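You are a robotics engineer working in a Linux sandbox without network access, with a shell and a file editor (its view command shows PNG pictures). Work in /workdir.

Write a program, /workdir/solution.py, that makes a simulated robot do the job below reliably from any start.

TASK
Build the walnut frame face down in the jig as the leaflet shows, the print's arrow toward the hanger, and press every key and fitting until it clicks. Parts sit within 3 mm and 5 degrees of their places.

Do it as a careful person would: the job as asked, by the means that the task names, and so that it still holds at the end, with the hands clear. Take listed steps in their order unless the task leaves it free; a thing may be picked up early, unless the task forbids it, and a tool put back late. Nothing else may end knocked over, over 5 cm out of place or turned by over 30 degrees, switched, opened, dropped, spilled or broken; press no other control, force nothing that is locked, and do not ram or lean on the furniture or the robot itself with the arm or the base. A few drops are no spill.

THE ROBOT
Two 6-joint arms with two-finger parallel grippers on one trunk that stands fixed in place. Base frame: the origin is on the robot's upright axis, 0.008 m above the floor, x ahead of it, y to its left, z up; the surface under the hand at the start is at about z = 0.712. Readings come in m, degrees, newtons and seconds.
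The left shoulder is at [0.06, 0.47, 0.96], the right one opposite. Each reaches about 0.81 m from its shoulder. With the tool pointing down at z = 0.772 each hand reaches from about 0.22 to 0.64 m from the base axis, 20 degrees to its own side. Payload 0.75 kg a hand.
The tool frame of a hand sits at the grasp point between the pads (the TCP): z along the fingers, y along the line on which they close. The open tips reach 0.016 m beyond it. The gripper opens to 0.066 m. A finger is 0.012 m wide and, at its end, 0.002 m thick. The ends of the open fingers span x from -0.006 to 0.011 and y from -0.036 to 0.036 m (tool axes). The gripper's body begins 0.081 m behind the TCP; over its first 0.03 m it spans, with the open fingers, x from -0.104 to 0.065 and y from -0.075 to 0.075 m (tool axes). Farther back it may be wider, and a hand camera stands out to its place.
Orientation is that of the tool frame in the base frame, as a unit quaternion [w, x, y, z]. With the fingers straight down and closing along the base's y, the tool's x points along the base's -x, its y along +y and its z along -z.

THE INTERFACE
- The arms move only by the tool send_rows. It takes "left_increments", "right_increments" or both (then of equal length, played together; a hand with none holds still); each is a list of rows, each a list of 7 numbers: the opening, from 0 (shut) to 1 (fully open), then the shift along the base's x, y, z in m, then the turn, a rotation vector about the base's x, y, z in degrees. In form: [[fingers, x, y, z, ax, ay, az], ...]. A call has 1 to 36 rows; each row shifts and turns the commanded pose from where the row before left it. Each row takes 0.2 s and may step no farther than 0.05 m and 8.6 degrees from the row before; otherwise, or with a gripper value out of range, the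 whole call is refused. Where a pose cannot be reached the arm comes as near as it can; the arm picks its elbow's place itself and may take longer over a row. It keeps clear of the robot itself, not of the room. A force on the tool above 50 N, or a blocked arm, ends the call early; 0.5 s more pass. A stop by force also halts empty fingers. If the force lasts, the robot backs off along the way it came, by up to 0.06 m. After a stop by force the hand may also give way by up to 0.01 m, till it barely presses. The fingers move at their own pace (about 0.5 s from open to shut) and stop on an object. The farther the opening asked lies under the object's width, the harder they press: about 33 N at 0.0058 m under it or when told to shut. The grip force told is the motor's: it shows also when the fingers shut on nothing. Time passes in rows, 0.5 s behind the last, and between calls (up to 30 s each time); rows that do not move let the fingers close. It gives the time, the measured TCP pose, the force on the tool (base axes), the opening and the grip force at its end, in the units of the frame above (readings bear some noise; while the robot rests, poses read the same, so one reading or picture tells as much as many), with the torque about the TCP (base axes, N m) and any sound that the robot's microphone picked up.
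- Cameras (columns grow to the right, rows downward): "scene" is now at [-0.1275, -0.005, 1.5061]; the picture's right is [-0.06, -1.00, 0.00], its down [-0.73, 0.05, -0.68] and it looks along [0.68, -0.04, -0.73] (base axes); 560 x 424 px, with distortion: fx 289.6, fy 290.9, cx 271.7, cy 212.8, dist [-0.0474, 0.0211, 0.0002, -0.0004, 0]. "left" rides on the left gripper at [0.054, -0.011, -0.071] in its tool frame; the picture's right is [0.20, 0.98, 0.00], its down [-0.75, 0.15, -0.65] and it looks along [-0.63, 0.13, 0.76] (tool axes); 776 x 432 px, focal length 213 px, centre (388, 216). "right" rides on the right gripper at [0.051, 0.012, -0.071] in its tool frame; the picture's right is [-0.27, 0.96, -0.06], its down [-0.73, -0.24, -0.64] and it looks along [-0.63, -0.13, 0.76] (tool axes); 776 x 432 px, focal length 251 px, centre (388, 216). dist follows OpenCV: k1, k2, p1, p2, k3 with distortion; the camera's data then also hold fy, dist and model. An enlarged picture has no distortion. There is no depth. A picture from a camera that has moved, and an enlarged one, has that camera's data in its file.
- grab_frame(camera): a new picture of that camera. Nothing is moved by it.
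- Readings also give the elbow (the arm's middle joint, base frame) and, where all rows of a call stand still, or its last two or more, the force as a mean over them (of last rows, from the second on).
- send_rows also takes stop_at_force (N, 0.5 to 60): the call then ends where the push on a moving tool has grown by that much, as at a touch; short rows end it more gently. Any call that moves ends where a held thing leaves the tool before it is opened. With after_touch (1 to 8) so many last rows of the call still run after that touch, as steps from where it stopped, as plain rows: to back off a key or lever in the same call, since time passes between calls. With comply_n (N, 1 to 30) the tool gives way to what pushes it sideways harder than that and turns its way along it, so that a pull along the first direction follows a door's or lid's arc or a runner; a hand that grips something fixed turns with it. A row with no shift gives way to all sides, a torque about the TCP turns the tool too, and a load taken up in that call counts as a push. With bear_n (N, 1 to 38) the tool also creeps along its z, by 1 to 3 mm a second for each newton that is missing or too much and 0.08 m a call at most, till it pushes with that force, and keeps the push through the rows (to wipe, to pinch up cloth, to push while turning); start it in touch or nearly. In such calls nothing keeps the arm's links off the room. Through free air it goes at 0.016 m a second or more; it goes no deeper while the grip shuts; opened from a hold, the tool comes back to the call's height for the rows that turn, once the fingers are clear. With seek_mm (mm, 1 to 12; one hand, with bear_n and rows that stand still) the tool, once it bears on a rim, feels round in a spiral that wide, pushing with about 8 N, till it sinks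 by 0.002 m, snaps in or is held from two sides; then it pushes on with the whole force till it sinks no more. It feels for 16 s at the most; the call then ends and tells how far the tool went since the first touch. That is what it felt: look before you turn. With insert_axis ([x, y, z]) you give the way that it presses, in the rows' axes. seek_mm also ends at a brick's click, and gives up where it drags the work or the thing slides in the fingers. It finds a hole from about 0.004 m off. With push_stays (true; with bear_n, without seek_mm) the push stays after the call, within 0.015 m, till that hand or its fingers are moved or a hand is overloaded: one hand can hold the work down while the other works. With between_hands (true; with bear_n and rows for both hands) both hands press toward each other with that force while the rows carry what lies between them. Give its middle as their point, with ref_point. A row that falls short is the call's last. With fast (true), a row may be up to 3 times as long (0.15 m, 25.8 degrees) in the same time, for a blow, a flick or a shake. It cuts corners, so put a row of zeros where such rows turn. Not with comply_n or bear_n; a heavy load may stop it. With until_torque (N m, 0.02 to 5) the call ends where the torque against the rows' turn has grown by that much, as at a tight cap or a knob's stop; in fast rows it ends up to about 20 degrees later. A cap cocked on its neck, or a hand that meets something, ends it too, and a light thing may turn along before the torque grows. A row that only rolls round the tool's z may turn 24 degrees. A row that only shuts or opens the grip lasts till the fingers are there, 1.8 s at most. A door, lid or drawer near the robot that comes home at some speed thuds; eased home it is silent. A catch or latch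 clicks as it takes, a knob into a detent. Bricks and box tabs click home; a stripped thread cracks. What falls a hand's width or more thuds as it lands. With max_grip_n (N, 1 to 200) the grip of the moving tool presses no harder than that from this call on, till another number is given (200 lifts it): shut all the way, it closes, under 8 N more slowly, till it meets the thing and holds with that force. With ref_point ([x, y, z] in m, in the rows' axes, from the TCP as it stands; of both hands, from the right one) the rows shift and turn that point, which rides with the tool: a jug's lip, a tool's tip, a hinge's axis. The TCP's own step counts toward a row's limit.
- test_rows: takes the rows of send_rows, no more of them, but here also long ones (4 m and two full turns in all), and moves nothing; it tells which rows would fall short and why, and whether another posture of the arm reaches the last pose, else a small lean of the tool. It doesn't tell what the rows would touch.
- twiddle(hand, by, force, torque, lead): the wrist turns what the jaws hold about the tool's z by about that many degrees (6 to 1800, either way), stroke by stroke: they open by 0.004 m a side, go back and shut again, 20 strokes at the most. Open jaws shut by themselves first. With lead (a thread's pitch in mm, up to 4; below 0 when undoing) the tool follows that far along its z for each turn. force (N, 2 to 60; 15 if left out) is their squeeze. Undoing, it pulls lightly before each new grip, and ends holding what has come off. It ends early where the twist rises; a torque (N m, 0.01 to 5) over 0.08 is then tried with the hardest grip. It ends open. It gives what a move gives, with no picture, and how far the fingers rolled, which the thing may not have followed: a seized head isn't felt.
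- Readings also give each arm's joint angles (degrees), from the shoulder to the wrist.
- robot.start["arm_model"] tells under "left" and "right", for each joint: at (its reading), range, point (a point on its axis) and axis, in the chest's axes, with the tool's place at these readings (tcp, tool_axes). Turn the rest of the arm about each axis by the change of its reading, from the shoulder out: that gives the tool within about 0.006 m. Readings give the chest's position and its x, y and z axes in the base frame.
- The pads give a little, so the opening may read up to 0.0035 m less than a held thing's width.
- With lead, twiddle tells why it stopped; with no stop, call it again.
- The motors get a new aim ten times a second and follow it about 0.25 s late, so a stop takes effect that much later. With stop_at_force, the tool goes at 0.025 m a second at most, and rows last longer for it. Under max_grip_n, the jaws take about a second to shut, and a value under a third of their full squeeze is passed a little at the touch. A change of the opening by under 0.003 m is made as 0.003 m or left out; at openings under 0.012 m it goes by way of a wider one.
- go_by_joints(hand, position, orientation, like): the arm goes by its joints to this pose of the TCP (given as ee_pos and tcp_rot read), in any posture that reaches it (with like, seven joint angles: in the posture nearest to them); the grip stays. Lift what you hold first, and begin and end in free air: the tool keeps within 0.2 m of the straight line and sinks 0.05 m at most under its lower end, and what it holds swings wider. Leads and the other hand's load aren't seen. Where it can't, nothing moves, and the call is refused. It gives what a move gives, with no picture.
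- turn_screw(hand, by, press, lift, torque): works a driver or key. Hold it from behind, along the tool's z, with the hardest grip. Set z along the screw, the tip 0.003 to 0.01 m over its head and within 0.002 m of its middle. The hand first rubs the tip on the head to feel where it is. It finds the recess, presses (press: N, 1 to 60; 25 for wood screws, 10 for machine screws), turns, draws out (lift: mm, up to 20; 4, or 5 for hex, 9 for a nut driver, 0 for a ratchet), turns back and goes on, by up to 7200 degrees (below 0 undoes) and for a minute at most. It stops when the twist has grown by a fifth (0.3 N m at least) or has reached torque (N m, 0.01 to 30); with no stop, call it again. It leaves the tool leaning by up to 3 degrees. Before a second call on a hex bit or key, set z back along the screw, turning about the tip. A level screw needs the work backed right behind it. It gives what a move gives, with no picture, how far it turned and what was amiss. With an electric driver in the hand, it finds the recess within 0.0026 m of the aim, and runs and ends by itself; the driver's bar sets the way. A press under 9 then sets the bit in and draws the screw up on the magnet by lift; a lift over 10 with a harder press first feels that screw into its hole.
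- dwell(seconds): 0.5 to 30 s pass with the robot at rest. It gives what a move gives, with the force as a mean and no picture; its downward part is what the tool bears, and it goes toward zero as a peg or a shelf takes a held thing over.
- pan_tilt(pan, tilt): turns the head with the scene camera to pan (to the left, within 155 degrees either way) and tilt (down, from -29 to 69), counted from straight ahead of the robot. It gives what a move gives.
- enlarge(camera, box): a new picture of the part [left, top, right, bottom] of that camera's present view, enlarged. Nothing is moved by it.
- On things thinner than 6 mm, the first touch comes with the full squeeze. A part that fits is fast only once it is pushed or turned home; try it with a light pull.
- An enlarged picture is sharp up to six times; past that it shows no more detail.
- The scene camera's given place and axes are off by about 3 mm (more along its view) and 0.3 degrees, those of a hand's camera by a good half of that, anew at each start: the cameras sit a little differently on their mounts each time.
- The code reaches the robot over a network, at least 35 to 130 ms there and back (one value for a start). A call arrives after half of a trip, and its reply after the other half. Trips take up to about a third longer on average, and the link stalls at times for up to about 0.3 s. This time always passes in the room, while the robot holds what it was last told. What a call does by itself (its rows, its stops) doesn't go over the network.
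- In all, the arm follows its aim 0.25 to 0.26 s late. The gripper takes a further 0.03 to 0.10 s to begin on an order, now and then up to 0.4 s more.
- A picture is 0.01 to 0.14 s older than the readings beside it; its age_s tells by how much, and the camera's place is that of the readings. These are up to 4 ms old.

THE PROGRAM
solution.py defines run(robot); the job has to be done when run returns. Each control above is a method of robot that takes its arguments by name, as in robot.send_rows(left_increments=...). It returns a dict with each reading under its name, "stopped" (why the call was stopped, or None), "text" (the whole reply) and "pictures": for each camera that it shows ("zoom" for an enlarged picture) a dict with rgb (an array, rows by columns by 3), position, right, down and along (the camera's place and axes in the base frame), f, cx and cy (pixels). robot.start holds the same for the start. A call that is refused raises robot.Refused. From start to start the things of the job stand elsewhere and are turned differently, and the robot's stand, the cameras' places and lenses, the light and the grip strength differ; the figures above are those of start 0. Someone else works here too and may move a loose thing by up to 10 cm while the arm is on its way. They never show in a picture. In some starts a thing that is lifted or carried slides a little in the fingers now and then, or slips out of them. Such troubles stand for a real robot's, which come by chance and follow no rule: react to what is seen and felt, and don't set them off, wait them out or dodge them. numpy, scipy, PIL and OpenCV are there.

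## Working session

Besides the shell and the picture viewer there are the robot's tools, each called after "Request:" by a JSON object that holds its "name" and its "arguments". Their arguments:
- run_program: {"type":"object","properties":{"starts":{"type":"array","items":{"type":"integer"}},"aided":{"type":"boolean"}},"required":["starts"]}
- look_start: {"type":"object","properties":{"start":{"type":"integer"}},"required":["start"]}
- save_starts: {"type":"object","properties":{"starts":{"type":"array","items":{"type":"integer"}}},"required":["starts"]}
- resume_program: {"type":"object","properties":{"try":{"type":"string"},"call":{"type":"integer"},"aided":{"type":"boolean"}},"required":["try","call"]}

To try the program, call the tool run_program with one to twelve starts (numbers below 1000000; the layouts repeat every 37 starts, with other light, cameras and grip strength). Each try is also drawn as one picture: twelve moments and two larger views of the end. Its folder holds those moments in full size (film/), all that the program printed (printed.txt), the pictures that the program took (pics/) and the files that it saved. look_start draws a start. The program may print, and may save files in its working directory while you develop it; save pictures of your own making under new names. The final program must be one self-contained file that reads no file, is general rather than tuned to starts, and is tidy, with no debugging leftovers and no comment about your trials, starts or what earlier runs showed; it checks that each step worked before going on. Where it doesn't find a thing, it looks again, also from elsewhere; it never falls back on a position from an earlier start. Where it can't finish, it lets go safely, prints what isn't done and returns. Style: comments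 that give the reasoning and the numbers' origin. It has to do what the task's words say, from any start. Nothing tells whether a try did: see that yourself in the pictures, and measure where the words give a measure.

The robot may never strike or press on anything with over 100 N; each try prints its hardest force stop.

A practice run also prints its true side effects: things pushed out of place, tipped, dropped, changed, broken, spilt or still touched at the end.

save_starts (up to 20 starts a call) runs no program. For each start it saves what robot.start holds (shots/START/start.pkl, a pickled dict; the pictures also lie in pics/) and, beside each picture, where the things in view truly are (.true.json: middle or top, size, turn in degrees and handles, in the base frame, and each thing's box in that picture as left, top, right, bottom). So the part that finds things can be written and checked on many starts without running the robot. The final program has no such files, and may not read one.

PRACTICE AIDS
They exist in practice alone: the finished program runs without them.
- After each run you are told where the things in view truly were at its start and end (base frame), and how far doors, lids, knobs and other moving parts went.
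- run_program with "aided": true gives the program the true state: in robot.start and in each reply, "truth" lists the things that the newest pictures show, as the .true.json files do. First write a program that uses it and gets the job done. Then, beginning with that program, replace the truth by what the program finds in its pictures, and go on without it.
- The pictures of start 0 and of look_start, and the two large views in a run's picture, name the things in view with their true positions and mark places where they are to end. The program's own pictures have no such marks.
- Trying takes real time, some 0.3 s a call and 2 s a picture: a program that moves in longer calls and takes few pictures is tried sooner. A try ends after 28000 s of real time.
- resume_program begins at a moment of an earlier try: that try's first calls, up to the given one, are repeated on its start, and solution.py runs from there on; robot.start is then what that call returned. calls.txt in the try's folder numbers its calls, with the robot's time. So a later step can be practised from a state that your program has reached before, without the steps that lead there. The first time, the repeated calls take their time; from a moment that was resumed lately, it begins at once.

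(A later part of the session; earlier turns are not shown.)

```bash
cd /workdir && cat src/80_job.py | sed -n 1,430p
```

```text
# ---------------------------------------------------------------------------------------------
# The job.
# ---------------------------------------------------------------------------------------------

class Worker:
    def __init__(self, robot):
        self.link, self.bench = Link(robot), Bench()
        self.arms = self.left, self.right = [Arm(self.link, self.bench, side) for side in ("left", "right")]
        self.lens = robot.start["pictures"]["scene"]
        self.frame = {}         # the mouldings in the jig, by the number of their side
        self.mounted = []       # all parts that are in their places
        self.chosen = self.source = None    # the part in work, and where it was last taken from
        self.astray = None      # a part that was lost, and the arm that lost it
        self.shunned = []       # parts that no hand could get at
        self.sheet_way = ()     # the stances planned for the sheet in work
        self.eye = None         # the true pose of the head's camera

    def overview(self):
        """The whole bench from the head, in eight enlarged tiles, with both arms out of the way."""
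        for arm in self.arms:
            arm.park()
        lens = self.lens
        centre, half = np.array([lens["cx"], lens["cy"]]), lens["f"] * np.array([0.2, 0.15])
        middles = [centre + lens["f"] * np.array([u, v]) for v in (-0.12, 0.14) for u in (-0.51, -0.17, 0.17, 0.51)]
        return stitched([self.link.picture("scene", np.r_[m - half, m + half]) for m in middles])

    def prepare(self):
        self.link.call("pan_tilt", pan=0, tilt=52)
        self.lens = self.link.picture("scene")
        view = self.overview()
        self.bench.survey(view)
        Calibration(self.bench, self.arms).run()
        fit([view], self.bench.bodies, self.bench.of("jig", "rack", "long", "short"), [([view], spread(15, 15, 0.3, 0.3))], (25, 10, 3))
        self.eye = view.T
        self.review()
        # Parts that the head can't see are looked for now, so that nothing is set down on them.
        for kind, count in LOOSE.items():
            while len(self.bench.of(kind)) < count and self.search(kind):
                pass

    def review(self):
        """Look over the bench anew, and follow the loose parts that someone has moved."""
        bench, view = self.bench, self.overview()
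        view.T = self.eye
        for kind in LOOSE:
            bodies, known = bench.bodies, [b for b in bench.of(kind) if b not in self.mounted]
            bench.bodies = [b for b in bodies if b not in known]
            seen = bench.seek(view, kind, len(known)) if known else []
            bench.bodies = bodies
            while seen:
                old, new = min(itertools.product(known, seen), key=lambda pair: norm(pair[0].middle - pair[1].middle))
                if 0.01 < norm(old.middle - new.middle) < 0.12:
                    note("MOVED", kind, old.middle / MM, new.middle / MM)
                    old.T = new.T
                known.remove(old)
                seen.remove(new)

    # ----- finding and taking a part

    def hold_up(self, arm, view, things, doubt=spread(1.2, 1.2, 0.3, 0.3), reaches=(8, 4, 3)):
        """Fit things, given with their doubts, and with them the tool's true pose, which the arm takes over."""
        views = view if isinstance(view, list) else [view]
        bodies = self.bench.bodies + arm.riders()
        groups = [(list(key) if isinstance(key, tuple) else [key], leeway) for key, leeway in things.items()]
        found = fit(views, bodies, sum((group for group, _ in groups), [self.bench.jig]), [(views, doubt)] + groups, reaches)
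        arm.trim = views[0].T @ inv(arm.chain.tool(arm.joints))
        return found

    def spot(self, arm, part):
        """Look at a part from close by; returns whether it lies about where it was thought to."""
        large = part.kind in ("long", "short")
        view = arm.look() if large else arm.look(part.middle, part.shape.radius + 0.012)
        before = part.T
        match = self.bench.settle(view, part, 8 * MM, arm.riders(), (0, 20, -20) if part.kind == "key" else (0,), spread(4, 0, 0, 8))
        if match < ENOUGH - 0.04:
            part.T = before
            return False
        self.hold_up(arm, view, {part: spread(3, 0, 0, 3)})
        if part.kind == "hanger" and part.T[2, 2] > 0.9 and roughness(view, part, 1) > roughness(view, part, -1):
            part.T = part.T @ turn(EZ * math.pi)
        # A round part has nearly the same outline either way up.
        facing = part.T[:3, 2] @ unit(view.camera[:3, 3] - part.middle)
        if part.kind in ROUND and abs(facing) > 0.4 and bore_shows(view, part, part.shape.high[2] * (facing > 0)) == (facing > 0):
            part.T = part.T @ flipped(part.shape)
        return True

    def find_again(self, part, arm):
        """Find a part that is not where it was: in the seat it was over, by this hand's camera, or else by the others."""
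        seat = self.link.seat
        if seat and seat.kind == part.kind and seat.part not in self.mounted:
            part.T = seat.T @ shift(seat.depth * EZ)
            arm = self.hover(part)[0]
            if self.seen_at(seat, arm, part):
                return
        self.bench.bodies.remove(part)
        view = arm.look_sharply()
        self.hold_up(arm, view, {})
        found = self.bench.seek(view, part.kind, 1, arm.riders(), fallen=True) or self.search(part.kind, fallen=True)
        snap(view, self.bench.bodies + arm.riders(), found); note("AGAIN", [(f.middle / MM, tilt_of(f.T) / DEG) for f in found])
        if not found:
            raise Trouble(f"a {part.kind} is no longer where it was")
        part.T, part.hand = found[0].T, None
        self.bench.bodies[self.bench.bodies.index(found[0])] = part

    def search(self, kind, fallen=False):
        """Find one more part of this kind: from the head, or else from the hands, first where the head can't see."""
        bench, view = self.bench, self.overview()
        view.T = self.eye
        found = bench.seek(view, kind, 1, (), fallen)
        x, y = np.meshgrid(np.arange(-0.23, 0.27, 0.012), np.arange(-0.46, 0.5, 0.012))
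        grid = apply(bench.jig.T, np.c_[x.ravel(), y.ravel(), np.full(x.size, -0.01)])
        bare = np.min([b.distance(grid) for b in bench.bodies], 0) > 0.012
        bare &= np.min([norm(grid[:, :2] - arm.shoulder[:2]) for arm in self.arms], 0) < 0.73
        bare &= (x.ravel() < 0.12) | (np.abs(apply(inv(bench.of("leaflet")[0].T), grid)[:, 1]) > 0.22)

        def shows(view, riders=(), limit=9):
            uv = view.project(grid)
            some = np.flatnonzero(view.inside(uv, 20) & (norm(grid - view.camera[:3, 3]) < limit))
            seen = np.zeros(len(grid), np.uint8)
            seen[some] = view.cast([*bench.bodies, bench.deck, *riders], uv[some])[0] == 9
            return bare & (cv2.erode((seen | ~bare).reshape(x.shape), np.ones((2, 2))).ravel() > 0)

        wanted, vantages = np.where(shows(view), 0.03, 1.0), []
        for arm, azimuth, lean, roll in itertools.product(() if found else self.arms, range(0, 61, 12), (10, 35), (-135, -90, 90, 135)):
            heading = -arm.sign * azimuth
            over = (arm.shoulder + rot(EZ * heading * DEG) @ EX * (0.3 + lean / 90)) * (1, 1, 0) + EZ * (bench.table + 0.19)
            T = arm.within_reach(pose(tool_axes(heading, lean, roll), over))
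            if arm.room(arm.reach(T)) > 0.025:
                vantages.append((shows(View(arm.lens, T, arm.mount, arm.side), arm.riders(), 0.42), arm, T))
        for _ in range(0 if found else 6):
            seen, arm, T = max(vantages, key=lambda vantage: vantage[0] @ wanted)
            wanted[seen] *= 0.01
            self.other(arm).park()
            arm.travel(T, WIDEST)
            view = arm.look_sharply()
            fit([view], bench.bodies + arm.riders(), bench.of("jig", "rack"), [([view], spread(3, 3, 0.5, 0.5))], (15, 6, 3))
            found = bench.seek(view, kind, 1, arm.riders(), fallen)
            snap(view, bench.bodies + arm.riders(), bench.bodies)
            if found:
                break
        note("found", kind, [f.middle / MM for f in found])
        return found

    def take(self, part, how):
        """Close the fingers on the part; returns False if it turns out to lie otherwise than planned."""
        part.T = how.place
        arm, relative = how.arm, inv(part.T) @ how.T
        self.other(arm).park()
        over = apply(part.T, part.shape.corners)[:, 2].max() - apply(how.T, TIP)[2]
        arm.travel(shift(EZ * (over + 0.022)) @ how.T, how.span + 0.012 + 2.5 * how.play)
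        if not self.spot(arm, part):
            self.astray = part, arm
            raise Trouble(f"a {part.kind} is no longer where it was")
        if part.kind in ROUND and part.T[2, 2] * how.place[2, 2] > 0.8:
            part.T[:3, :3] = how.place[:3, :3]
        if norm(difference(part.T, how.place)[3:]) > 15 * DEG:
            return False
        arm.opening = how.span + 2 * how.play
        goal = part.T @ relative
        arm.straight(shift(EZ * (over + 8 * MM)) @ goal)
        miss = arm.lower_to(goal, tries=3)
        if norm(miss[:2]) > 3.5 * MM or miss[2] < -3 * MM:
            raise Trouble(f"the fingers did not get around the {part.kind}")
        width = arm.grip(0)
        fits = -4 * MM < width - how.grasp.width < 2 * MM
        if fits or (part.kind == "key" and 4 * MM < width < 0.018):     # a key that has caught by its corners is moved on
            # The fingers have centred and squared the part between them.
            inside, pinch = inv(arm.pose) @ part.T, apply(how.grasp.T, TIP)
            up, across = unit(inside[:3, 2] * (1, 0, 1)), how.grasp.T[:3, 1]
            R = np.c_[cross(EY, up), EY, up] @ np.c_[cross(across, EZ), across, EZ].T
            self.bench.bodies.remove(part)
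            part.T, part.hand, arm.held = pose(R, apply(inside, pinch) * (1, 0, 1) - R @ pinch), arm.side, part
            self.source = arm.pose @ part.T
        if not fits:
            raise Trouble(f"the fingers closed to {width / MM:.0f} mm on the {part.kind}")
        return True

    def other(self, arm):
        return self.right if arm is self.left else self.left

    def let_go(self, arm, play=4 * MM):
        part = arm.held
        part.T, part.hand, arm.held = arm.pose @ part.T, None, None
        self.bench.bodies.append(part)
        arm.grip(arm.width + 3 * MM + 2 * play)

    def carry(self, arm, place, height):
        """Bring the load to this height above place."""
        arm.travel(shift(height * EZ) @ place @ inv(arm.held.T))

    def check_hold(self, arm, view, place):
        """Find how the load sits, where it may have slid or turned between the pads by more than a fit can follow.
        Returns whether it is seen there, and can still be brought to place."""
        part, bodies, tries = arm.held, self.bench.bodies + arm.riders(), []
        planned, pixels = part.T, view.f / norm(TIP - arm.mount[:3, 3])

        def fitted(T):
            part.T = T
            share, count = [fit([view], bodies, [part], [([part], IN_HAND)], (max(8, pixels * 2 * MM), 4, 3))[part] for _ in range(2)][1]
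            return share * count / (count + 3), part.T

        best = fitted(planned)
        for x, z, tilt in itertools.product((-8, -4, 0, 4, 8), range(-12, 10, 3), range(-30, 31, 10)) if best[0] < 0.75 else ():
            part.T = shift(TIP + np.array([x, 0, z]) * MM) @ turn(EY * tilt * DEG) @ shift(-TIP) @ planned
            tries.append((slide(view, [Edges(view, part, bodies, 6)], pixels * MM, max(1, round(pixels * 0.7 * MM)))[1], part.T))
        for _, T in sorted(tries, key=lambda t: -t[0])[:8]:
            match, T = fitted(T)
            best = max(best, (match - 0.08, T), key=lambda b: b[0])
        match, part.T = best
        off = difference(part.T @ inv(planned) @ shift(TIP), shift(TIP))
        note("  hold", round(match, 2), len(tries), tw(off))
        if match < 0.4 or norm(off[3:]) > 12 * DEG:
            return False
        return bool((norm(off[:3]) < 2.5 * MM and norm(off[3:]) < 5 * DEG) or as_held(arm, [(0, place)]))

    def set_down(self, arm, place):
        part = arm.held
        self.carry(arm, place, 0.015)
        self.check_hold(arm, arm.look(), place)
        arm.straight(place @ inv(part.T), -2 * EZ, 0.008)
        if arm.miss(place @ inv(part.T), TIP)[2] < -9 * MM:
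            raise Trouble(f"something lies where the {part.kind} was to be set down")
        self.let_go(arm)
        part.T = shift((part.T - place)[:3, 3] * (1, 1, 0)) @ place

    def plan_leg(self, part, places):
        """The next leg of the part's way. Sheets that leave the hand no room are first slid along their slots."""
        bench, standing = self.bench, [s for s in self.bench.of(*SHEETS) if s not in self.mounted]
        best, slid, poses = next_leg(self.arms, part, places), None, [s.T for s in standing]
        if part.kind == "key" and standing and (best[0] == math.inf or best[1].cramp > 1):
            # At 50 mm aside, a sheet's middle is still 25 mm inside the rack.
            for (goals, extra), aside in itertools.product(((places, 3), (free_spots(bench, part), 40)), bench.mm(-50, 50, 0)):
                for sheet in standing:
                    sheet.T = bench.sheet_in_slot(sheet.kind, aside).T
                leg = next_leg(self.arms, part, goals) if best[0] > extra else best
                if leg[0] + extra < best[0]:
                    best, slid = (leg[0] + extra, *leg[1:3], leg[3] and goals is places), aside
            for sheet, T in zip(standing, poses):
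                sheet.T = T
        if best[0] == math.inf:
            self.shunned.append(part)
            raise Trouble(f"no hand can bring the {part.kind} to its place")
        for sheet in standing if slid is not None else ():
            self.slide_sheet(sheet, slid)
        return best[1:]

    def fetch(self, part, places):
        """Take the part in a grasp in which it can be put at one of its places; returns the arm and that pose."""
        for _ in range(7):
            taking, leaving, arrives = self.plan_leg(part, places)
            if self.take(part, taking):
                if arrives:
                    return taking.arm, leaving.place
                self.set_down(taking.arm, leaving.place)
        raise Trouble(f"the {part.kind} could not be taken the right way")

    # ----- step 2: the mouldings

    def lay_moulding(self, side):
        """The stops leave it about 1 mm all round, less than the arm can aim for, so it is rubbed into place."""
        bench, seat, part = self.bench, self.bench.sides()[side], self.choose("short" if side % 2 else "long")
        edge = shift(bench.mm(0, DIM["width"], 0))
        # Where the arms are too short for the far one, it is set down rolled back, or short of its place.
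        places = [(angle / 4 + short / 5, seat @ edge @ shift(short * MM * EY) @ turn(-EX * angle * DEG) @ inv(edge))
                  for angle in (0, 8, 16) for short in (0, 10, 20)]
        arm, place = self.fetch(part, places if side == 0 else places[:1])
        # A long one comes down inside its place, clear of the stops; a short one outside, clear of the long ones.
        along, aside = seat[:3, 0], seat[:3, 1] * (4 * MM if part.kind == "long" else -2.5 * MM)
        self.carry(arm, shift(aside) @ place, bench.mm(DIM["stop_z" if part.kind == "long" else "height"]) + 0.012)
        view = arm.look()
        if not self.check_hold(arm, view, place):
            raise Trouble("a moulding has shifted in the fingers")
        self.hold_up(arm, view, {part: IN_HAND, **{m: spread(0.7, 0, 0, 0.3) for m in self.frame.values()}})
        arm.lower_to(shift(aside + EZ * (bench.mm(DIM["stop_z"]) + 4 * MM)) @ place @ inv(part.T), tries=0)
        if part.kind == "short":
            arm.straight(shift(EZ * bench.mm(DIM["stop_z"] - 2)) @ place @ inv(part.T), -EZ)
        for swing in (0, 3, 4.5, 6):
            goal, point = place @ inv(part.T), apply(part.T, bench.mm(0, 15, 0))
            if swing:
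                miss = arm.miss(goal, point)[:3] + (0.5 * aside if part.kind == "long" else seat[:3, 1] * swing * 0.3 * MM)
                arm.rub([miss + along * k * swing * MM for k in (0.5, 1, 0, -1, 0)], 3, point)
            if arm.miss(goal, point)[2] > -bench.mm(DIM["stop_z"] - 2.5) or (part.kind == "long" and not swing):
                arm.straight(shift(0.5 * aside * (part.kind == "long")) @ goal, -2 * EZ, 0.008)
            self.hold_up(arm, arm.look(), {part: IN_HAND, **{m: spread(0.7, 0, 0, 0.3) for m in self.frame.values()}})
            ends = apply(inv(place) @ arm.pose @ part.T, [part.shape.high * (1, 0, 0), part.shape.high * (-1, 0, 0)])
            note("ends", ends[:, 2] / MM, tw(arm.miss(place @ inv(part.T), point)), arm.reading("force"))
            if ends[:, 2].max() < 6 * MM:
                break
        else:
            raise Trouble("a moulding did not go down between the stops")
        goal = place @ inv(part.T)
        arm.straight(shift(-0.4 * aside * (part.kind == "long")) @ goal, -EZ)
        note("final", tw(arm.miss(goal, point)), arm.reading("force"))
        self.let_go(arm)
        part.T = seat @ shift(EY * (apply(inv(seat) @ part.T, edge[:3, 3]) - edge[:3, 3])[1])
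        for pushes_left in (3, 2, 1, 0):
            arm.rise(0.05)
            view = arm.look()
            bench.settle(view, part, 0.02, arm.riders(), (0, 3, -3, 6, -6), spread(4, 0, 0, 2))
            part.T = part.T @ shift(-EX * (inv(seat) @ part.T)[0, 3])       # so wide a search can slip lengthwise
            self.hold_up(arm, view, {part: spread(2.5, 0, 0, 1.2), **{m: spread(0.7, 0, 0, 0.3) for m in self.frame.values()}})
            inward = apply(inv(seat) @ part.T, [part.shape.high * (k, 0, 0) for k in (1, -1)])[:, 1]
            note("inward", inward / MM)
            if part.kind == "short" or inward.max() < 1.5 * MM or not pushes_left:
                break
            # Pushed at its middle, it goes out until both its ends are at the stops.
            arm = self.shove(part, *(apply(seat @ edge, (0, y, 2 * MM)) for y in (inward.mean(), -3 * MM)))
            part.T = seat
        off = difference(part.T, seat)
        note("LAID", tw(off))
        if norm(off[:2]) > 3.5 * MM or abs(off[5]) > 2 * DEG:
            raise Trouble(f"a moulding lies {norm(off[:2]) / MM:.0f} mm and {abs(off[5]) / DEG:.0f} degrees off its place")
        self.frame[side] = part
        self.mounted.append(part)

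    # ----- steps 3, 8 and 9: keys and fittings

    def close_look(self, arm, part, seat):
        """Measure a part against its seat; returns the part's pose in the seat's frame, and the match."""
        things = {body: spread(0.7, 0.2 * (body.kind == "backing"), 0, 0.3) for body in seat.bodies}
        views = [arm.look(), arm.look(apply(seat.T, EZ * (seat.depth + 5 * MM)), part.shape.radius + 0.015)]
        free, yaw = IN_HAND if part.hand else spread(1, 3, 3, 2), yaw_of(inv(seat.T) @ part.T)
        tries = [(self.hold_up(arm, views, {part: free, **things})[part][0], part.T)]
        if not part.hand and tries[0][0] < 0.8:     # one that was let go may have stuck at any height
            for height in np.arange(0, seat.depth + MM, 2 * MM):
                part.T = seat.T @ flat(0, 0, height, yaw)
                tries.append((fit(views, self.bench.bodies + arm.riders(), [part], [([part], free)], (6, 4, 3))[part][0], part.T))
        match, part.T = max(tries, key=lambda t: t[0])
        note("  tries", np.round([t[0] for t in tries], 2), round(standout(views[1], part, self.bench.bodies + arm.riders())[1], 2), part.kind) if not part.hand else 0
        return inv(seat.T) @ (arm.pose @ part.T if part.hand else part.T), match

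    def seen_at(self, seat, arm, part):
        """Whether a part that was let go shows at its seat. It counts as mounted only if it has also gone in."""
        there, match = self.close_look(arm, part, seat)
        note("  AT", there[:3, 3] / MM, tilt_of(there) / DEG)
        seen = match > (0.76 if part.kind == "key" else 0.45) and norm(there[:2, 3]) < 3 * MM     # a socket has a key's outline
        seat.part, self.mounted = part, [p for p in self.mounted if p is not part]
        if seen and there[2, 3] < seat.depth - 1.5 * MM:
            self.mounted.append(part)
        return seen

    def confirm(self, seat, arm, part):
        if not self.seen_at(seat, arm, part):
            self.astray = part, arm
        if part not in self.mounted:
            raise Trouble(f"the {part.kind} is not in its seat")

    def insert(self, seat):
        """Start a key in its socket, or a fitting on its studs, and let it drop."""
        if seat.part in self.mounted:
            return
        part, started = self.choose(seat.kind), shift(EZ * (seat.depth - 3 * MM))
        # Where the hand lacks room or reach, the seat's clearance lets the part start at a slant.
        slants = [(0, 0)] + list(itertools.product((6, 11), range(0, 360, 90)))
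        arm, place = self.fetch(part, [(angle, seat.T @ started @ turn(rot(EZ * way * DEG) @ EX * angle * DEG)) for angle, way in slants])
        started = inv(seat.T) @ place
        self.carry(arm, place, 0.015)
        if not self.check_hold(arm, arm.look(apply(arm.pose, TIP), part.shape.radius + 0.02), place):
            raise Trouble(f"the {part.kind} has shifted in the fingers")
        self.link.seat = seat
        self.close_look(arm, part, seat)
        arm.lower_to(shift(6 * MM * EZ) @ seat.T @ started @ inv(part.T), part.T[:3, 3], MM)
        self.close_look(arm, part, seat)
        arm.straight(seat.T @ started @ inv(part.T), -0.5 * EZ, 0.003)
        depths, swings = [seat.depth - self.close_look(arm, part, seat)[0][2, 3]], [1.5, 2.5, 3.5, 4.5, 5.5, 3]
        # It is rubbed round in widening rings, and in a narrow one where it has begun to sink. Its depth is measured
        # only to about 2 mm, so a part that seems barely in must have been seen to sink, or stay so through all rings.
        while swings and (len(depths) == 1 or depths[-1] < np.clip(min(depths) + 3 * MM, 2 * MM, 3.5 * MM)):
            miss = arm.miss(seat.T @ started @ inv(part.T), part.T[:3, 3])[:3] * (1, 1, 0)
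            sinking = depths[-1] > max(depths[:-1], default=math.inf) + MM
            middle, radius, force = (miss / 3, 1.5, 3.5) if sinking else (miss, swings.pop(0), 2)
            ring = [middle + rot(EZ * k * 30 * DEG) @ unit(miss) * radius * MM for k in range(13)]
            arm.rub(ring + [middle], force, part.T[:3, 3])
            depths.append(seat.depth - self.close_look(arm, part, seat)[0][2, 3])
        note("  DEPTHS", part.kind, np.round(np.array(depths) / MM, 1), arm.reading("force"))
        if depths[-1] < 2 * MM:
            raise Trouble(f"the {part.kind} did not go into its seat")
        self.let_go(arm)
        arm.rise(0.02)
        part.T = seat.T @ flat(0, 0, 2 * MM, yaw_of(started))
        self.confirm(seat, arm, part)

    def press_stance(self, spot, part, stroke=0 * EX):
        """The arm and the tool's pose that put a corner of the shut fingertips on a spot, leaning no more than needed,
        and from which the arm can go on by the stroke."""
        options = []
        for arm, lean, aside, roll in itertools.product(self.arms, (12, 22, 30, 37, 43, 48, 52), (0, 15, -15, 30, -30), (0, 20, -20)):
            out = spot - arm.shoulder
            R = tool_axes(math.atan2(out[1], out[0]) / DEG + aside, lean, roll)
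            T = pose(R, spot - R @ CORNER)
            q = arm.reach(T)
            if q is not None and arm.reach(shift(stroke) @ T) is not None:
                # A hard push puts the shoulder's command 6 degrees beyond where it stands.
                cost = (lean + abs(aside) + abs(roll)) / 20 + max(0, (q[1] - arm.chain.high[1]) / DEG + 9)
                options.append((cost + self.bench.snagged(T) / 4, arm, T, q))
        for _, arm, T, q in sorted(options, key=lambda option: option[0]):
            if self.bench.room([hand_at(shift(3 * MM * EZ) @ T, 0)], [part]) > MM and arm.forearm_room(arm.chain.links(q)[1]) > 5 * MM:
                return arm, T
        raise Trouble(f"no fingertip can get at the {part.kind}")

    def shove(self, part, start, end):
        """Push a part with the shut fingertips, so that the point of its side at start comes to end; returns the arm."""
        way = unit(end - start)
        arm, T = self.press_stance(start - 0.016 * way, part, end - start + 0.016 * way)
        # The tips are 10 mm wide, and it is their foremost end that touches.
        lead = max(0, T[:3, 0] @ way * -0.01) + 1.5 * MM
        self.other(arm).park()
        arm.travel(shift(0.03 * EZ) @ T, 0)
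        self.hold_up(arm, arm.look(), {})
        arm.lower_to(T, CORNER, 3 * MM)
        arm.through([shift(end - start + (0.016 - lead - back) * way) @ T for back in (0, 8 * MM)])
        return arm

    def hover(self, part):
        """Bring a hand over the part, with a view between its fingers; returns the arm and its pose for pressing."""
        arm, T = self.press_stance(apply(part.T, part.shape.high * EZ), part)
        self.other(arm).park()
        arm.travel(shift(0.018 * EZ) @ T, 0.03)
        return arm, T

    def press(self, seat):
        """Press a part home, harder and harder, until it clicks."""
        self.insert(seat)
        self.link.seat, part = seat, seat.part
        arm, T = self.hover(part)
        self.confirm(seat, arm, part)
        arm.grip(0)
        T[:3, 3] = apply(part.T, part.shape.high * EZ) - T[:3, :3] @ CORNER
```

```bash
cd /workdir && cat src/80_job.py | sed -n 430,840p; cat src/90_run.py
```

```text
        T[:3, 3] = apply(part.T, part.shape.high * EZ) - T[:3, :3] @ CORNER
        arm.lower_to(shift(4 * MM * EZ) @ T, CORNER)
        # A fit takes up to 32 N. The reading has the joints' friction in it too, and the robot stops at 50.
        for force in (3, 10, 17, 23, 27, 31, 35):
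            arm.straight(T if force == 3 else shift(-2 * MM * EZ) @ arm.pose, -force * EZ)
            note("  PRESS", force, tw(arm.miss(T, CORNER)), arm.reading("force"))
            if (seat in self.link.clicked and force > 3) or arm.reading("force")[2] > 43:
                break
        arm.rise(0.02)
        arm.grip(0.03)
        there, seat.presses = self.close_look(arm, part, seat)[0], seat.presses + 1
        note("  HOME", there[:3, 3] / MM, tilt_of(there) / DEG)
        # A click can go unheard. Before it, a part stands 2 mm proud.
        if seat not in self.link.clicked and (seat.presses < 3 or there[2, 3] > MM):
            raise Trouble(f"the {part.kind} did not click")
        part.T = seat.T @ flat(0, 0, 0, yaw_of(there))

    # ----- steps 4 to 7: the sheets

    def rebate(self, sheet):
        """Where a sheet lies when it is in: midway between the mouldings, on the sheets before it."""
        bench, sides = self.bench, self.bench.sides()
        moved = sum((m.T - sides[k])[:3, 3] @ sides[k][:3, 1] * sides[k][:3, 1] for k, m in self.frame.items()) / 2
        yaw = np.mean([yaw_of(inv(sides[k]) @ m.T) for k, m in self.frame.items()])
        below = sum(make_shape(kind, bench.scale).high[2] for kind in SHEETS[:SHEETS.index(sheet.kind)])
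        return shift(moved) @ bench.jig.T @ flat(0, 0, bench.mm(DIM["ledge"]) + below, yaw)

    def rim(self, sheet):
        """How far the mouldings' tops stand above the sheet's bed."""
        return self.frame[0].T[2, 3] + self.bench.mm(DIM["height"]) - self.rebate(sheet)[2, 3]

    def head_view(self, things):
        """The jig and these things from the head, enlarged, with the camera's pose set right by the jig and the frame."""
        bench = self.bench
        outline = View(self.lens).project(np.concatenate([apply(b.T, b.shape.corners) for b in (*things, bench.jig)]))
        view = View(self.link.picture("scene", np.r_[outline.min(0) - 4, outline.max(0) + 4]), self.eye)
        bodies = bench.bodies + things + [hand_at(arm.pose, arm.width) for arm in self.arms]
        fit([view], bodies, [bench.jig, *self.frame.values()], [([view], spread(3, 3, 0.2, 0.2))], (8, 3))
        return view, bodies

    def watch(self, arm):
        """Measure by the head's camera how the sheet sits in the hand, whose own camera sees it only edge on."""
        sheet = arm.held
        there = sheet.at(arm.pose @ sheet.T)
        view, bodies = self.head_view([there])
        # It can slide along the pads and turn about the pinch.
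        pinch = Body("pinch", None, arm.pose @ shift(TIP))
        free = np.kron(np.eye(2), pinch.T[:3, :3]) @ np.diag([3 * MM, 0.3 * MM, 3 * MM, 0.7 * DEG, 3 * DEG, 0.5 * DEG])
        before = sheet.T
        match = fit([view], bodies, [there], [([pinch, there], free)], (14, 6, 3))[there]
        sheet.T = inv(arm.pose) @ there.T
        note("  watch", match, tw(difference(sheet.T, before))); snap(view, bodies, [there, self.bench.jig])
        return match[0]

    def grip_sheet(self, sheet, how):
        """Take hold of a sheet in the rack."""
        arm, bench = how.arm, self.bench
        self.other(arm).park()
        arm.travel(shift(0.03 * EZ) @ how.T, 0.032)
        before = bench.rack.T
        self.hold_up(arm, arm.look(), {(bench.rack, *(s for s in bench.of(*SHEETS) if s not in self.mounted)): spread(2, 0.5, 0, 0.5)})
        # The slot lets the top edge move 6 mm either way before the sheet jams; a leaning pinch draws it toward the robot.
        arm.lower_to(bench.rack.T @ shift(2 * MM * EX) @ inv(before) @ how.T)
        self.pinch(arm, sheet, bench.rack.T @ inv(before) @ how.place)
        bench.bodies.remove(sheet)

    def slide_sheet(self, sheet, aside):
        """Slide a sheet along its slot to so far aside of the rack's middle, and lean it back again."""
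        bench, now = self.bench, (inv(self.bench.rack.T) @ sheet.T)[1, 3]
        tops = sheet_grasps(bench, 1)
        plan = best_pair(*(stances([self.right], tops, sheet, bench.hanging(sheet.kind, y)) for y in (now, aside)))
        if not plan[1:]:
            raise Trouble(f"the {sheet.kind} is in the way and can't be slid aside")
        arm = plan[1].arm
        self.grip_sheet(sheet, plan[1])
        arm.through([shift(bench.rack.T[:3, 0] * 3 * MM) @ plan[2].T @ inv(plan[1].T) @ arm.pose])
        self.let_go(arm, 0.012)
        sheet.T = bench.sheet_in_slot(sheet.kind, (inv(bench.rack.T) @ sheet.T)[1, 3]).T
        arm.rise(0.03)

    def pinch(self, arm, sheet, place):
        """Shut the fingers on a sheet, which is at place and comes to lie flat between them."""
        width = arm.grip(0)
        note("  pinch", width / MM, arm.reading("finger_force"))
        if not 0.4 * MM < width < 6 * MM + BITE * MM * abs(arm.pose[:3, 2] @ place[:3, 2]):       # a leaning pinch stays wider
            arm.grip(0.03)
            raise Trouble(f"the fingers closed to {width / MM:.1f} mm on the {sheet.kind}")
        inside = inv(arm.pose @ shift(TIP)) @ place
        inside = turn(cross(inside[:3, 2], EY * np.sign(inside[1, 2]))) @ inside
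        inside[1, 3] = -inside[1, 2] * self.bench.mm(DIM["sheet_z"]) / 2
        sheet.T, sheet.hand, arm.held = shift(TIP) @ inside, arm.side, sheet

    def plan_sheet(self, sheet, place):
        """The stances on a sheet's way. It is laid by the edge that will be the near one, but comes from the rack by
        its top edge. So the print and the backing, whose top goes to the far side, are passed to the other hand."""
        bench, tops = self.bench, sheet_grasps(self.bench, 1)
        takes = stances(self.arms, tops, sheet, bench.hanging(sheet.kind, (inv(bench.rack.T) @ sheet.T)[1, 3]))
        takes = {key: [s for s in options if s.arm.reach(shift(1.5 * LIFT[-1]) @ s.T) is not None] for key, options in takes.items()}

        def laying(arms, grasps, place):
            """The wrist needs room to roll on as the sheet is let down, which it has with the camera on the arm's side."""
            return {key: [s for s in options if s.T[1, 0] * s.arm.sign > 0] for key, options in stances(arms, grasps, sheet, [(0, place)]).items()}

        if sheet.kind in ("pane", "mount"):
            plan = best_pair(takes, laying(self.arms, tops, place @ turn(EZ * math.pi)))
            if plan[1:]:
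                return plan[1:]
        bottoms, plans = sheet_grasps(bench, -1), []
        leaves = laying([self.left], bottoms, place)
        for x, roll in itertools.product((0.36, 0.42), range(0, 360, 45)):
            meeting = [(0, flat(x, 0, bench.table + 0.19, -90 * DEG) @ turn(EX * roll * DEG))]
            if abs(meeting[0][1][:3, 2] @ self.eye[:3, 2]) > 0.5:
                first = best_pair({k: s for k, s in takes.items() if k[0] is self.right}, stances([self.right], tops, sheet, meeting))
                plans.append((first, best_pair(stances([self.left], bottoms, sheet, meeting), leaves)))
        first, second = min(plans, key=lambda plan: plan[0][0] + plan[1][0])
        if not (first[1:] and second[1:]):
            raise Trouble(f"no way was found to bring the {sheet.kind} to the frame")
        return first[1:] + second[1:]

    def fetch_sheet(self, sheet, place):
        """Get the sheet into the hand that will lay it, from wherever an earlier try has left it; returns the stance to lay it."""
        if not sheet.hand:
            self.sheet_way = self.plan_sheet(sheet, place)
            note("plan", *[(s.grasp.label, round(s.cost, 1), round(tilt_of(s.T) / DEG)) for s in self.sheet_way])
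            arm = self.sheet_way[0].arm
            self.grip_sheet(sheet, self.sheet_way[0])
            arm.through([shift(step) @ arm.pose for step in LIFT])
            note("  lifted", arm.reading("force"))
        if sheet.hand != self.sheet_way[-1].arm.side:
            giving, taking = self.sheet_way[1:3]
            self.left.park()
            self.right.travel(giving.T)
            self.left.travel(taking.T @ shift(-0.05 * EZ), 0.04)
            self.watch(self.right)
            there = self.right.pose @ sheet.T
            self.left.straight(there @ taking.grasp.T)
            self.left.lower_to(there @ taking.grasp.T)
            self.pinch(self.left, sheet, there)
            self.right.held = None
            self.right.grip(0.04)
            self.right.straight(self.right.pose @ shift(-0.06 * EZ))
        self.other(self.sheet_way[-1].arm).park()
        return self.sheet_way[-1]

    def lay_sheet(self, sheet):
        """Set the sheet's far edge into the rebate and let the near one down. A finger can't be drawn out from
        under it without dragging it along, so it is first rested on the near stud, and then pushed in."""
        if sheet in self.mounted:       # an earlier try has left it on the frame, and bedding it does the rest
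            return
        bench, half = self.bench, self.bench.mm(DIM["sheet_x"])
        slope = shift(half * EX) @ turn(EY * 30 * DEG) @ shift(-half * EX)
        how = self.fetch_sheet(sheet, self.rebate(sheet) @ slope)
        arm, sloping, frame = how.arm, inv(self.rebate(sheet)) @ how.place, {tuple(self.frame.values()): spread(0.7, 0, 0, 0.3)}

        def goal(x, y, z):
            return self.rebate(sheet) @ shift(np.array([x, y, z]) * MM) @ sloping @ inv(sheet.T)

        rim = self.rim(sheet) / MM
        short = -bench.mm(15) / MM      # brings its near edge 4 mm past the stud
        arm.travel(goal(short, 0, rim + 16))
        self.hold_up(arm, arm.look(), frame)
        self.watch(arm)
        edge = apply(sheet.T @ inv(sloping), half * EX)
        arm.lower_to(goal(short, 0, rim + 5), edge, MM)
        arm.through([goal(short, y, z) for y, z in ((0, -1), (2.5, -1.5), (-2.5, -2), (0, -1.5))])
        note("  edge", tw(arm.miss(goal(short, 0, 0), edge)), arm.reading("force")); self.watch(arm)
        self.let_go(arm, WIDEST)
        how.T, sheet.T = arm.pose, self.rebate(sheet) @ flat(0, 0, 0, yaw_of(sloping))
        self.mounted.append(sheet)
        # The lower fingertip comes down on the moulding and turns steep, so that the sheet's edge slides off it.
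        # Should the edge still cling, it is left behind where the tip dips down outside the moulding.
        lower, outside = TIP - np.sign(arm.pose[2, 1]) * EY * arm.width / 2, -bench.mm(DIM["top"]) / MM - 3
        arm.through([self.by_the_lip(sheet, -5, 9, lower, 12), self.by_the_lip(sheet, -6, 0, lower)])
        note("  down", tw(arm.miss(self.by_the_lip(sheet, -6, 0, lower), lower)), arm.reading("force"), tilt_of(arm.pose) / DEG); snap(arm.look(), [], [])
        # The upper fingertip has to stay above the sheet, which lies up to 11 mm high.
        dip = np.clip(15 - abs(self.by_the_lip(sheet, outside - 20, -5, lower)[2, 1]) * arm.width / MM, -10, 0)
        way = (outside, 0), (outside - 2, dip), (outside - 20, dip), (outside - 22, 12)
        arm.through([self.by_the_lip(sheet, x, z, lower) for x, z in way])
        self.push_in(sheet)

    def by_the_lip(self, sheet, x, z, point=TIP, steeper=30):
        """The laying hand's pose with a point of its fingertips so many mm from the near moulding's inner top edge.
        It is steeper than it held the sheet, by as nearly so many degrees as its reach and the deck allow."""
        arm, lip = self.sheet_way[-1].arm, self.rebate(sheet) @ shift((-self.bench.mm(DIM["sheet_x"]) - MM, 0, self.rim(sheet)))
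        held = inv(lip) @ self.sheet_way[-1].T @ shift(TIP)
        for angle in sorted(range(0, 61, 3), key=lambda angle: abs(angle - steeper)):
            T = lip @ pose(rot(EY * angle * DEG) @ held[:3, :3], (x * MM, held[1, 3], z * MM)) @ shift(-point)
            q = arm.reach(T)
            if q is not None and arm.deck_room(q) > 3 * MM and arm.reach(shift(0.015 * EX) @ T) is not None:
                return T
        raise Trouble(f"the {arm.side} hand can't get at the {sheet.kind}'s near edge")

    def push_in(self, sheet, start=5):
        """Push the sheet off the near moulding with the shut fingers, which start so many mm above its top. From
        below that, they rise at the moulding and lift the mount's border over a stud that has got into its window."""
        arm, outside = self.sheet_way[-1].arm, -self.bench.mm(DIM["top"]) / MM - 3
        above = self.by_the_lip(sheet, outside - 22, 25)
        if norm(arm.miss(above, TIP)[:3]) > 0.05 or arm.width < 0.03:
            self.other(arm).park()
            arm.travel(above, 0)
        arm.grip(0)
        arm.straight(above)
        way = [self.by_the_lip(sheet, x, z) for x, z in ((outside - 22, start), (outside - 3, start), (outside - 3, 8))]
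        arm.through(way)
        if arm.miss(way[-1], TIP)[2] > 7 * MM:
            raise Trouble("the fingertips did not rise over the near moulding")
        arm.through([self.by_the_lip(sheet, x, z) for x, z in ((outside + 3, 7), (-16, 0), (-8, -0.5), (3, -0.5))])
        note("  pushed", tw(arm.miss(self.by_the_lip(sheet, 3, -0.5), TIP)), arm.reading("force")); snap(arm.look(), [], [])
        arm.through([self.by_the_lip(sheet, -4, 3), self.by_the_lip(sheet, -12, 20)])

    def feel(self, sheet, x, y):
        """Set a fingertip on the sheet, so many mm from its middle; returns the arm and how much too high it lies."""
        spot = apply(self.rebate(sheet), self.bench.mm(x, y, 0) + sheet.shape.solids[0].high * EZ)
        arm, T = self.press_stance(spot, sheet)
        self.other(arm).park()
        arm.travel(shift(0.025 * EZ) @ T, 0)
        for height in (5 * MM, -MM):        # in two steps, so as not to lean on a sheet that lies high
            if arm.miss(T, CORNER)[2] > -7.5 * MM or height > 0:
                arm.straight(shift(height * EZ) @ T, -2 * EZ, 0.006)
        self.hold_up(arm, arm.look(), {tuple(self.frame.values()): spread(0.5, 0, 0, 0.2)})
        note("  feel", x, y, tw(arm.miss(T, CORNER)), arm.reading("force"))
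        return arm, -arm.miss(T, CORNER)[2]

    def seen_in_place(self, sheet):
        """Whether the head's camera sees the sheet's edges where they belong."""
        for arm in self.arms:
            arm.park()
        (view, bodies), seat = self.head_view([]), sheet.T
        share = fit([view], bodies, [sheet], [([sheet], spread(2, 0, 0, 1))], (8, 4, 3))[sheet][0]
        off, sheet.T = difference(sheet.T, seat), seat
        note("  seen", share, tw(off)); snap(view, bodies, [sheet])
        return share > 0.6 and norm(off[:2]) < 3 * MM

    def bed_sheet(self, sheet):
        """A sheet that has caught on the rim stands nearly as high as that at one of two opposite corners. It is then
        pushed once more, or rubbed round with a fingertip, until it drops in. A touch is good to about 1 mm, but
        may go through the window of a mount that lies askew, so the mount is looked at first."""
        rim = self.rim(sheet)
        for swing in (3, 5, 8, 0):
            near = far = 0.02
            if sheet.kind != "mount" or self.seen_in_place(sheet):
                near, far = (self.feel(sheet, x, y)[1] for x, y in ((-48, -40), (46, 62)))
            if max(near, far) < MM + 0.35 * rim:
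                return
            if swing and max(near, far) > rim + 2 * MM:
                self.push_in(sheet, -5 if sheet.kind == "mount" else 5)
            if swing:
                arm, _ = self.feel(sheet, -50 if sheet.kind == "mount" else -10, 20 * (sheet.kind == "mount"))
                downhill = (EX + EY) * np.clip((near - far) / (4 * MM), -0.5, 0.5)
                arm.rub([(downhill + rot(EZ * k * 30 * DEG) @ EX * (k < 13)) * swing * MM for k in range(14)], 3, CORNER)
        raise Trouble(f"the {sheet.kind} does not lie flat in the frame")

    # ----- the whole job

    def choose(self, kind):
        """The loose part of this kind that lies farthest left: places are filled from left to right."""
        loose = [b for b in self.bench.of(kind) if b not in self.mounted]
        loose = [b for b in loose if b not in self.shunned] or self.search(kind) or loose or self.search(kind, fallen=True)
        if not loose:
            raise Trouble(f"a {kind} was not found")
        if self.chosen not in loose:        # a second try goes on with the same part
            self.chosen = max(loose, key=lambda part: part.middle[1])
        return self.chosen

    def steps(self):
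        """The leaflet's steps, each as its name, a method and what that works on."""
        bench = self.bench

        def from_left(seats):
            return sorted(seats, key=lambda seat: -seat.T[1, 3])

        for side, name in ((0, "far"), (2, "near"), (3, "right"), (1, "left")):
            yield f"laying the {name} moulding", self.lay_moulding, side
        # A key that is pressed fixes its corner as it stands, so all four go in first.
        sockets = from_left(key_seat(bench, self.frame[k], self.frame[(k + 1) % 4]) for k in range(4))
        yield from (("setting the keys in", self.insert, seat) for seat in sockets)
        yield from (("pressing the keys", self.press, seat) for seat in sockets[::-1])
        for sheet in bench.of(*SHEETS):
            yield f"laying the {sheet.kind}", self.lay_sheet, sheet
            yield f"bedding the {sheet.kind}", self.bed_sheet, sheet
        for seat in from_left(button_seat(bench, m) for m in self.frame.values()) + backing_seats(bench, *bench.of("backing")):
            yield f"setting the {seat.kind}s on", self.insert, seat
            yield f"pressing the {seat.kind}s", self.press, seat

    def attempt(self, method, *things):
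        """Try a step up to eight times, and put things in order between the tries."""
        for number in range(8):
            try:
                if number:
                    self.recover()
                return method(*things)
            except MISHAPS as trouble:
                note("TROUBLE", trouble); isinstance(trouble, Trouble) or note(traceback.format_exc()[-600:])
                last = trouble
                self.bench.snags += [T for arm in self.arms for T in (arm.pose, arm.aim)]
        raise last

    def recover(self):
        """Free the hands, find what was lost, and look whether anything else has moved."""
        for arm in self.arms:
            self.free_hand(arm)
        if self.astray:
            (part, arm), self.astray = self.astray, None
            self.find_again(part, arm)
        if self.eye is not None:
            self.review()

    def free_hand(self, arm):
        part = arm.held
        lost = part and arm.grip(0) < 0.6 * MM
        if lost:
            note("LOST", part.kind, arm.pose[:3, 3] / MM); snap(arm.look(), [], []); truth(None, self, [{"long": "long m", "short": "short m"}.get(part.kind, part.kind)])
        if part and part.kind in SHEETS:
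            slot = self.bench.sheet_in_slot(part.kind, (inv(self.bench.rack.T) @ arm.pose @ part.T)[1, 3]).T
            away = norm((arm.pose @ part.T - slot)[:3, 3])
            if lost or away < 0.012:        # else the next try goes on with it
                self.let_go(arm, 0.012)
                part.T = slot
        elif lost:
            self.let_go(arm, WIDEST)
            self.astray = part, arm
        elif part:
            arm.rise(0.03)
            spots = [(cost + drop, shift(drop * MM * EZ) @ T) for cost, T in free_spots(self.bench, part) for drop in (0, 3, 6)]
            how = as_held(arm, spots)
            self.other(arm).park()
            self.set_down(arm, how.place if how else self.source)
        if arm.room(arm.joints) < 0.02:
            arm.rise(0.03)

    def withdraw(self):
        """Put down what is still held, and take the hands clear. A sheet goes back to its slot or onto the frame."""
        for arm in self.arms:
            with contextlib.suppress(*MISHAPS):
                self.free_hand(arm)
            with contextlib.suppress(*MISHAPS):
                if arm.held and arm.held.kind in SHEETS:
                    rest = self.sheet_way[-1 if self.sheet_way[-1].arm is arm else 0].T
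                    arm.travel(shift(0.03 * EZ) @ rest)
                    arm.straight(rest, -EZ, 0.006)
        for arm in self.arms * 2:       # one may be in the other's way
            with contextlib.suppress(*MISHAPS):
                for _ in range(15 * bool(arm.held)):        # straight down, by the room that is left, until it touches
                    room = self.bench.room([arm.held.at(arm.pose @ arm.held.T)])
                    arm.straight(shift(-max(0, room) * EZ) @ arm.pose, -EZ, 0.006)
                    if room < 3 * MM:
                        self.let_go(arm, 0.012)
                        break
                arm.park()


def roughness(view, hanger, side):
    """How much the colour varies along one edge of the hanger's bar: its teeth make it rough."""
    scale = hanger.shape.high[2] / DIM["boss_z"]
    x, y = np.meshgrid(np.arange(-8, 8, 0.25), side * (DIM["bar_w"] - np.array([0.8, 1.3, 1.8])))
    looks = opponent(view.sample(view.project(apply(hanger.T, np.dstack([x, y, np.full_like(x, DIM["bar_hi"])]) * scale))))
    note("  rough", side, norm(looks[:, 8:] - looks[:, :-8]).mean())
    return norm(looks[:, 8:] - looks[:, :-8]).mean()        # half a tooth apart


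def bore_shows(view, part, height):
    """Whether a round part's face at this height has the bore: a step in colour at the stud's radius, and none farther out."""
    scale, ratios = part.shape.high[2] / DIM[part.kind + "_z"], []
    for x, y in itertools.product(np.arange(-1, 1.1, 0.5), repeat=2):
        rings = np.array([lathe([(DIM["stud_r"] + out, 0)], x, y) for out in (-0.3, 0.8, 1.9)]) * scale + height * EZ
        steps = np.median(norm(np.diff(cv2.blur(opponent(view.sample(view.project(apply(part.T, rings)))), (3, 1)), axis=0)), 1)
        ratios.append(steps[0] / (steps[1] + 0.005))
    note("  bore", part.kind, round(max(ratios), 2))
    return max(ratios) > 3.5


class Seat:
    """Where a part belongs, given on each of the bodies that hold it, and how far it slides to get there."""

    def __init__(self, kind, depth, places):
        self.kind, self.depth, self.places, self.bodies = kind, depth, places, list(places)
        self.part, self.presses = None, 0

    @property
    def T(self):
        poses = [body.T @ place for body, place in self.places.items()]
        return nudged(poses[0], difference(poses[-1], poses[0]) / 2)


def key_seat(bench, first, second):
    """The socket in the mitre between two mouldings that follow each other."""
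    c = DIM["notch_at"] / 2 ** 0.5
    places = {m: flat(*bench.mm(end * (DIM[m.kind] / 2 - c), c, DIM["height"] - DIM["key_z"]), end * 45 * DEG)
              for m, end in ((first, 1), (second, -1))}
    return Seat("key", bench.mm(DIM["key_z"]), places)


def button_seat(bench, moulding):
    return Seat("button", bench.mm(DIM["stud_z"]), {moulding: shift(bench.mm(0, DIM["stud_at"], DIM["height"]))})


def backing_seats(bench, backing):
    """The two buffers, and the hanger with its teeth toward the middle of the frame."""
    places = [("buffer", DIM["buffer_x"], side * DIM["buffer_y"]) for side in (1, -1)] + [("hanger", DIM["hanger_x"], 0)]
    return [Seat(kind, bench.mm(6), {backing: flat(*bench.mm(x, y, DIM["sheet_z"]), -90 * DEG)}) for kind, x, y in places]


# The way out of a slot, leaning back a little, since a rising hand lags toward the robot.
LIFT = np.array([(2.5, 0, 4), (3, 0, 12), (4, 0, 26)]) * MM
# How a part may have moved between the fingers: along the tool's x and z, and about its y.
IN_HAND = np.diag([1.5 * MM, 0.3 * MM, 1.5 * MM, 1 * DEG, 2 * DEG, 0.7 * DEG])


def run(robot):
    worker, step = Worker(robot), "finding the kit"
    try:
        worker.attempt(worker.prepare)
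        for step, method, thing in worker.steps():
            worker.attempt(method, thing)
        print("The frame is built, and every key and fitting has clicked.")
    except MISHAPS as trouble:
        print(f"Not done: {step}, and all that follows it on the leaflet ({trouble}).")
    finally:
        worker.withdraw()
```

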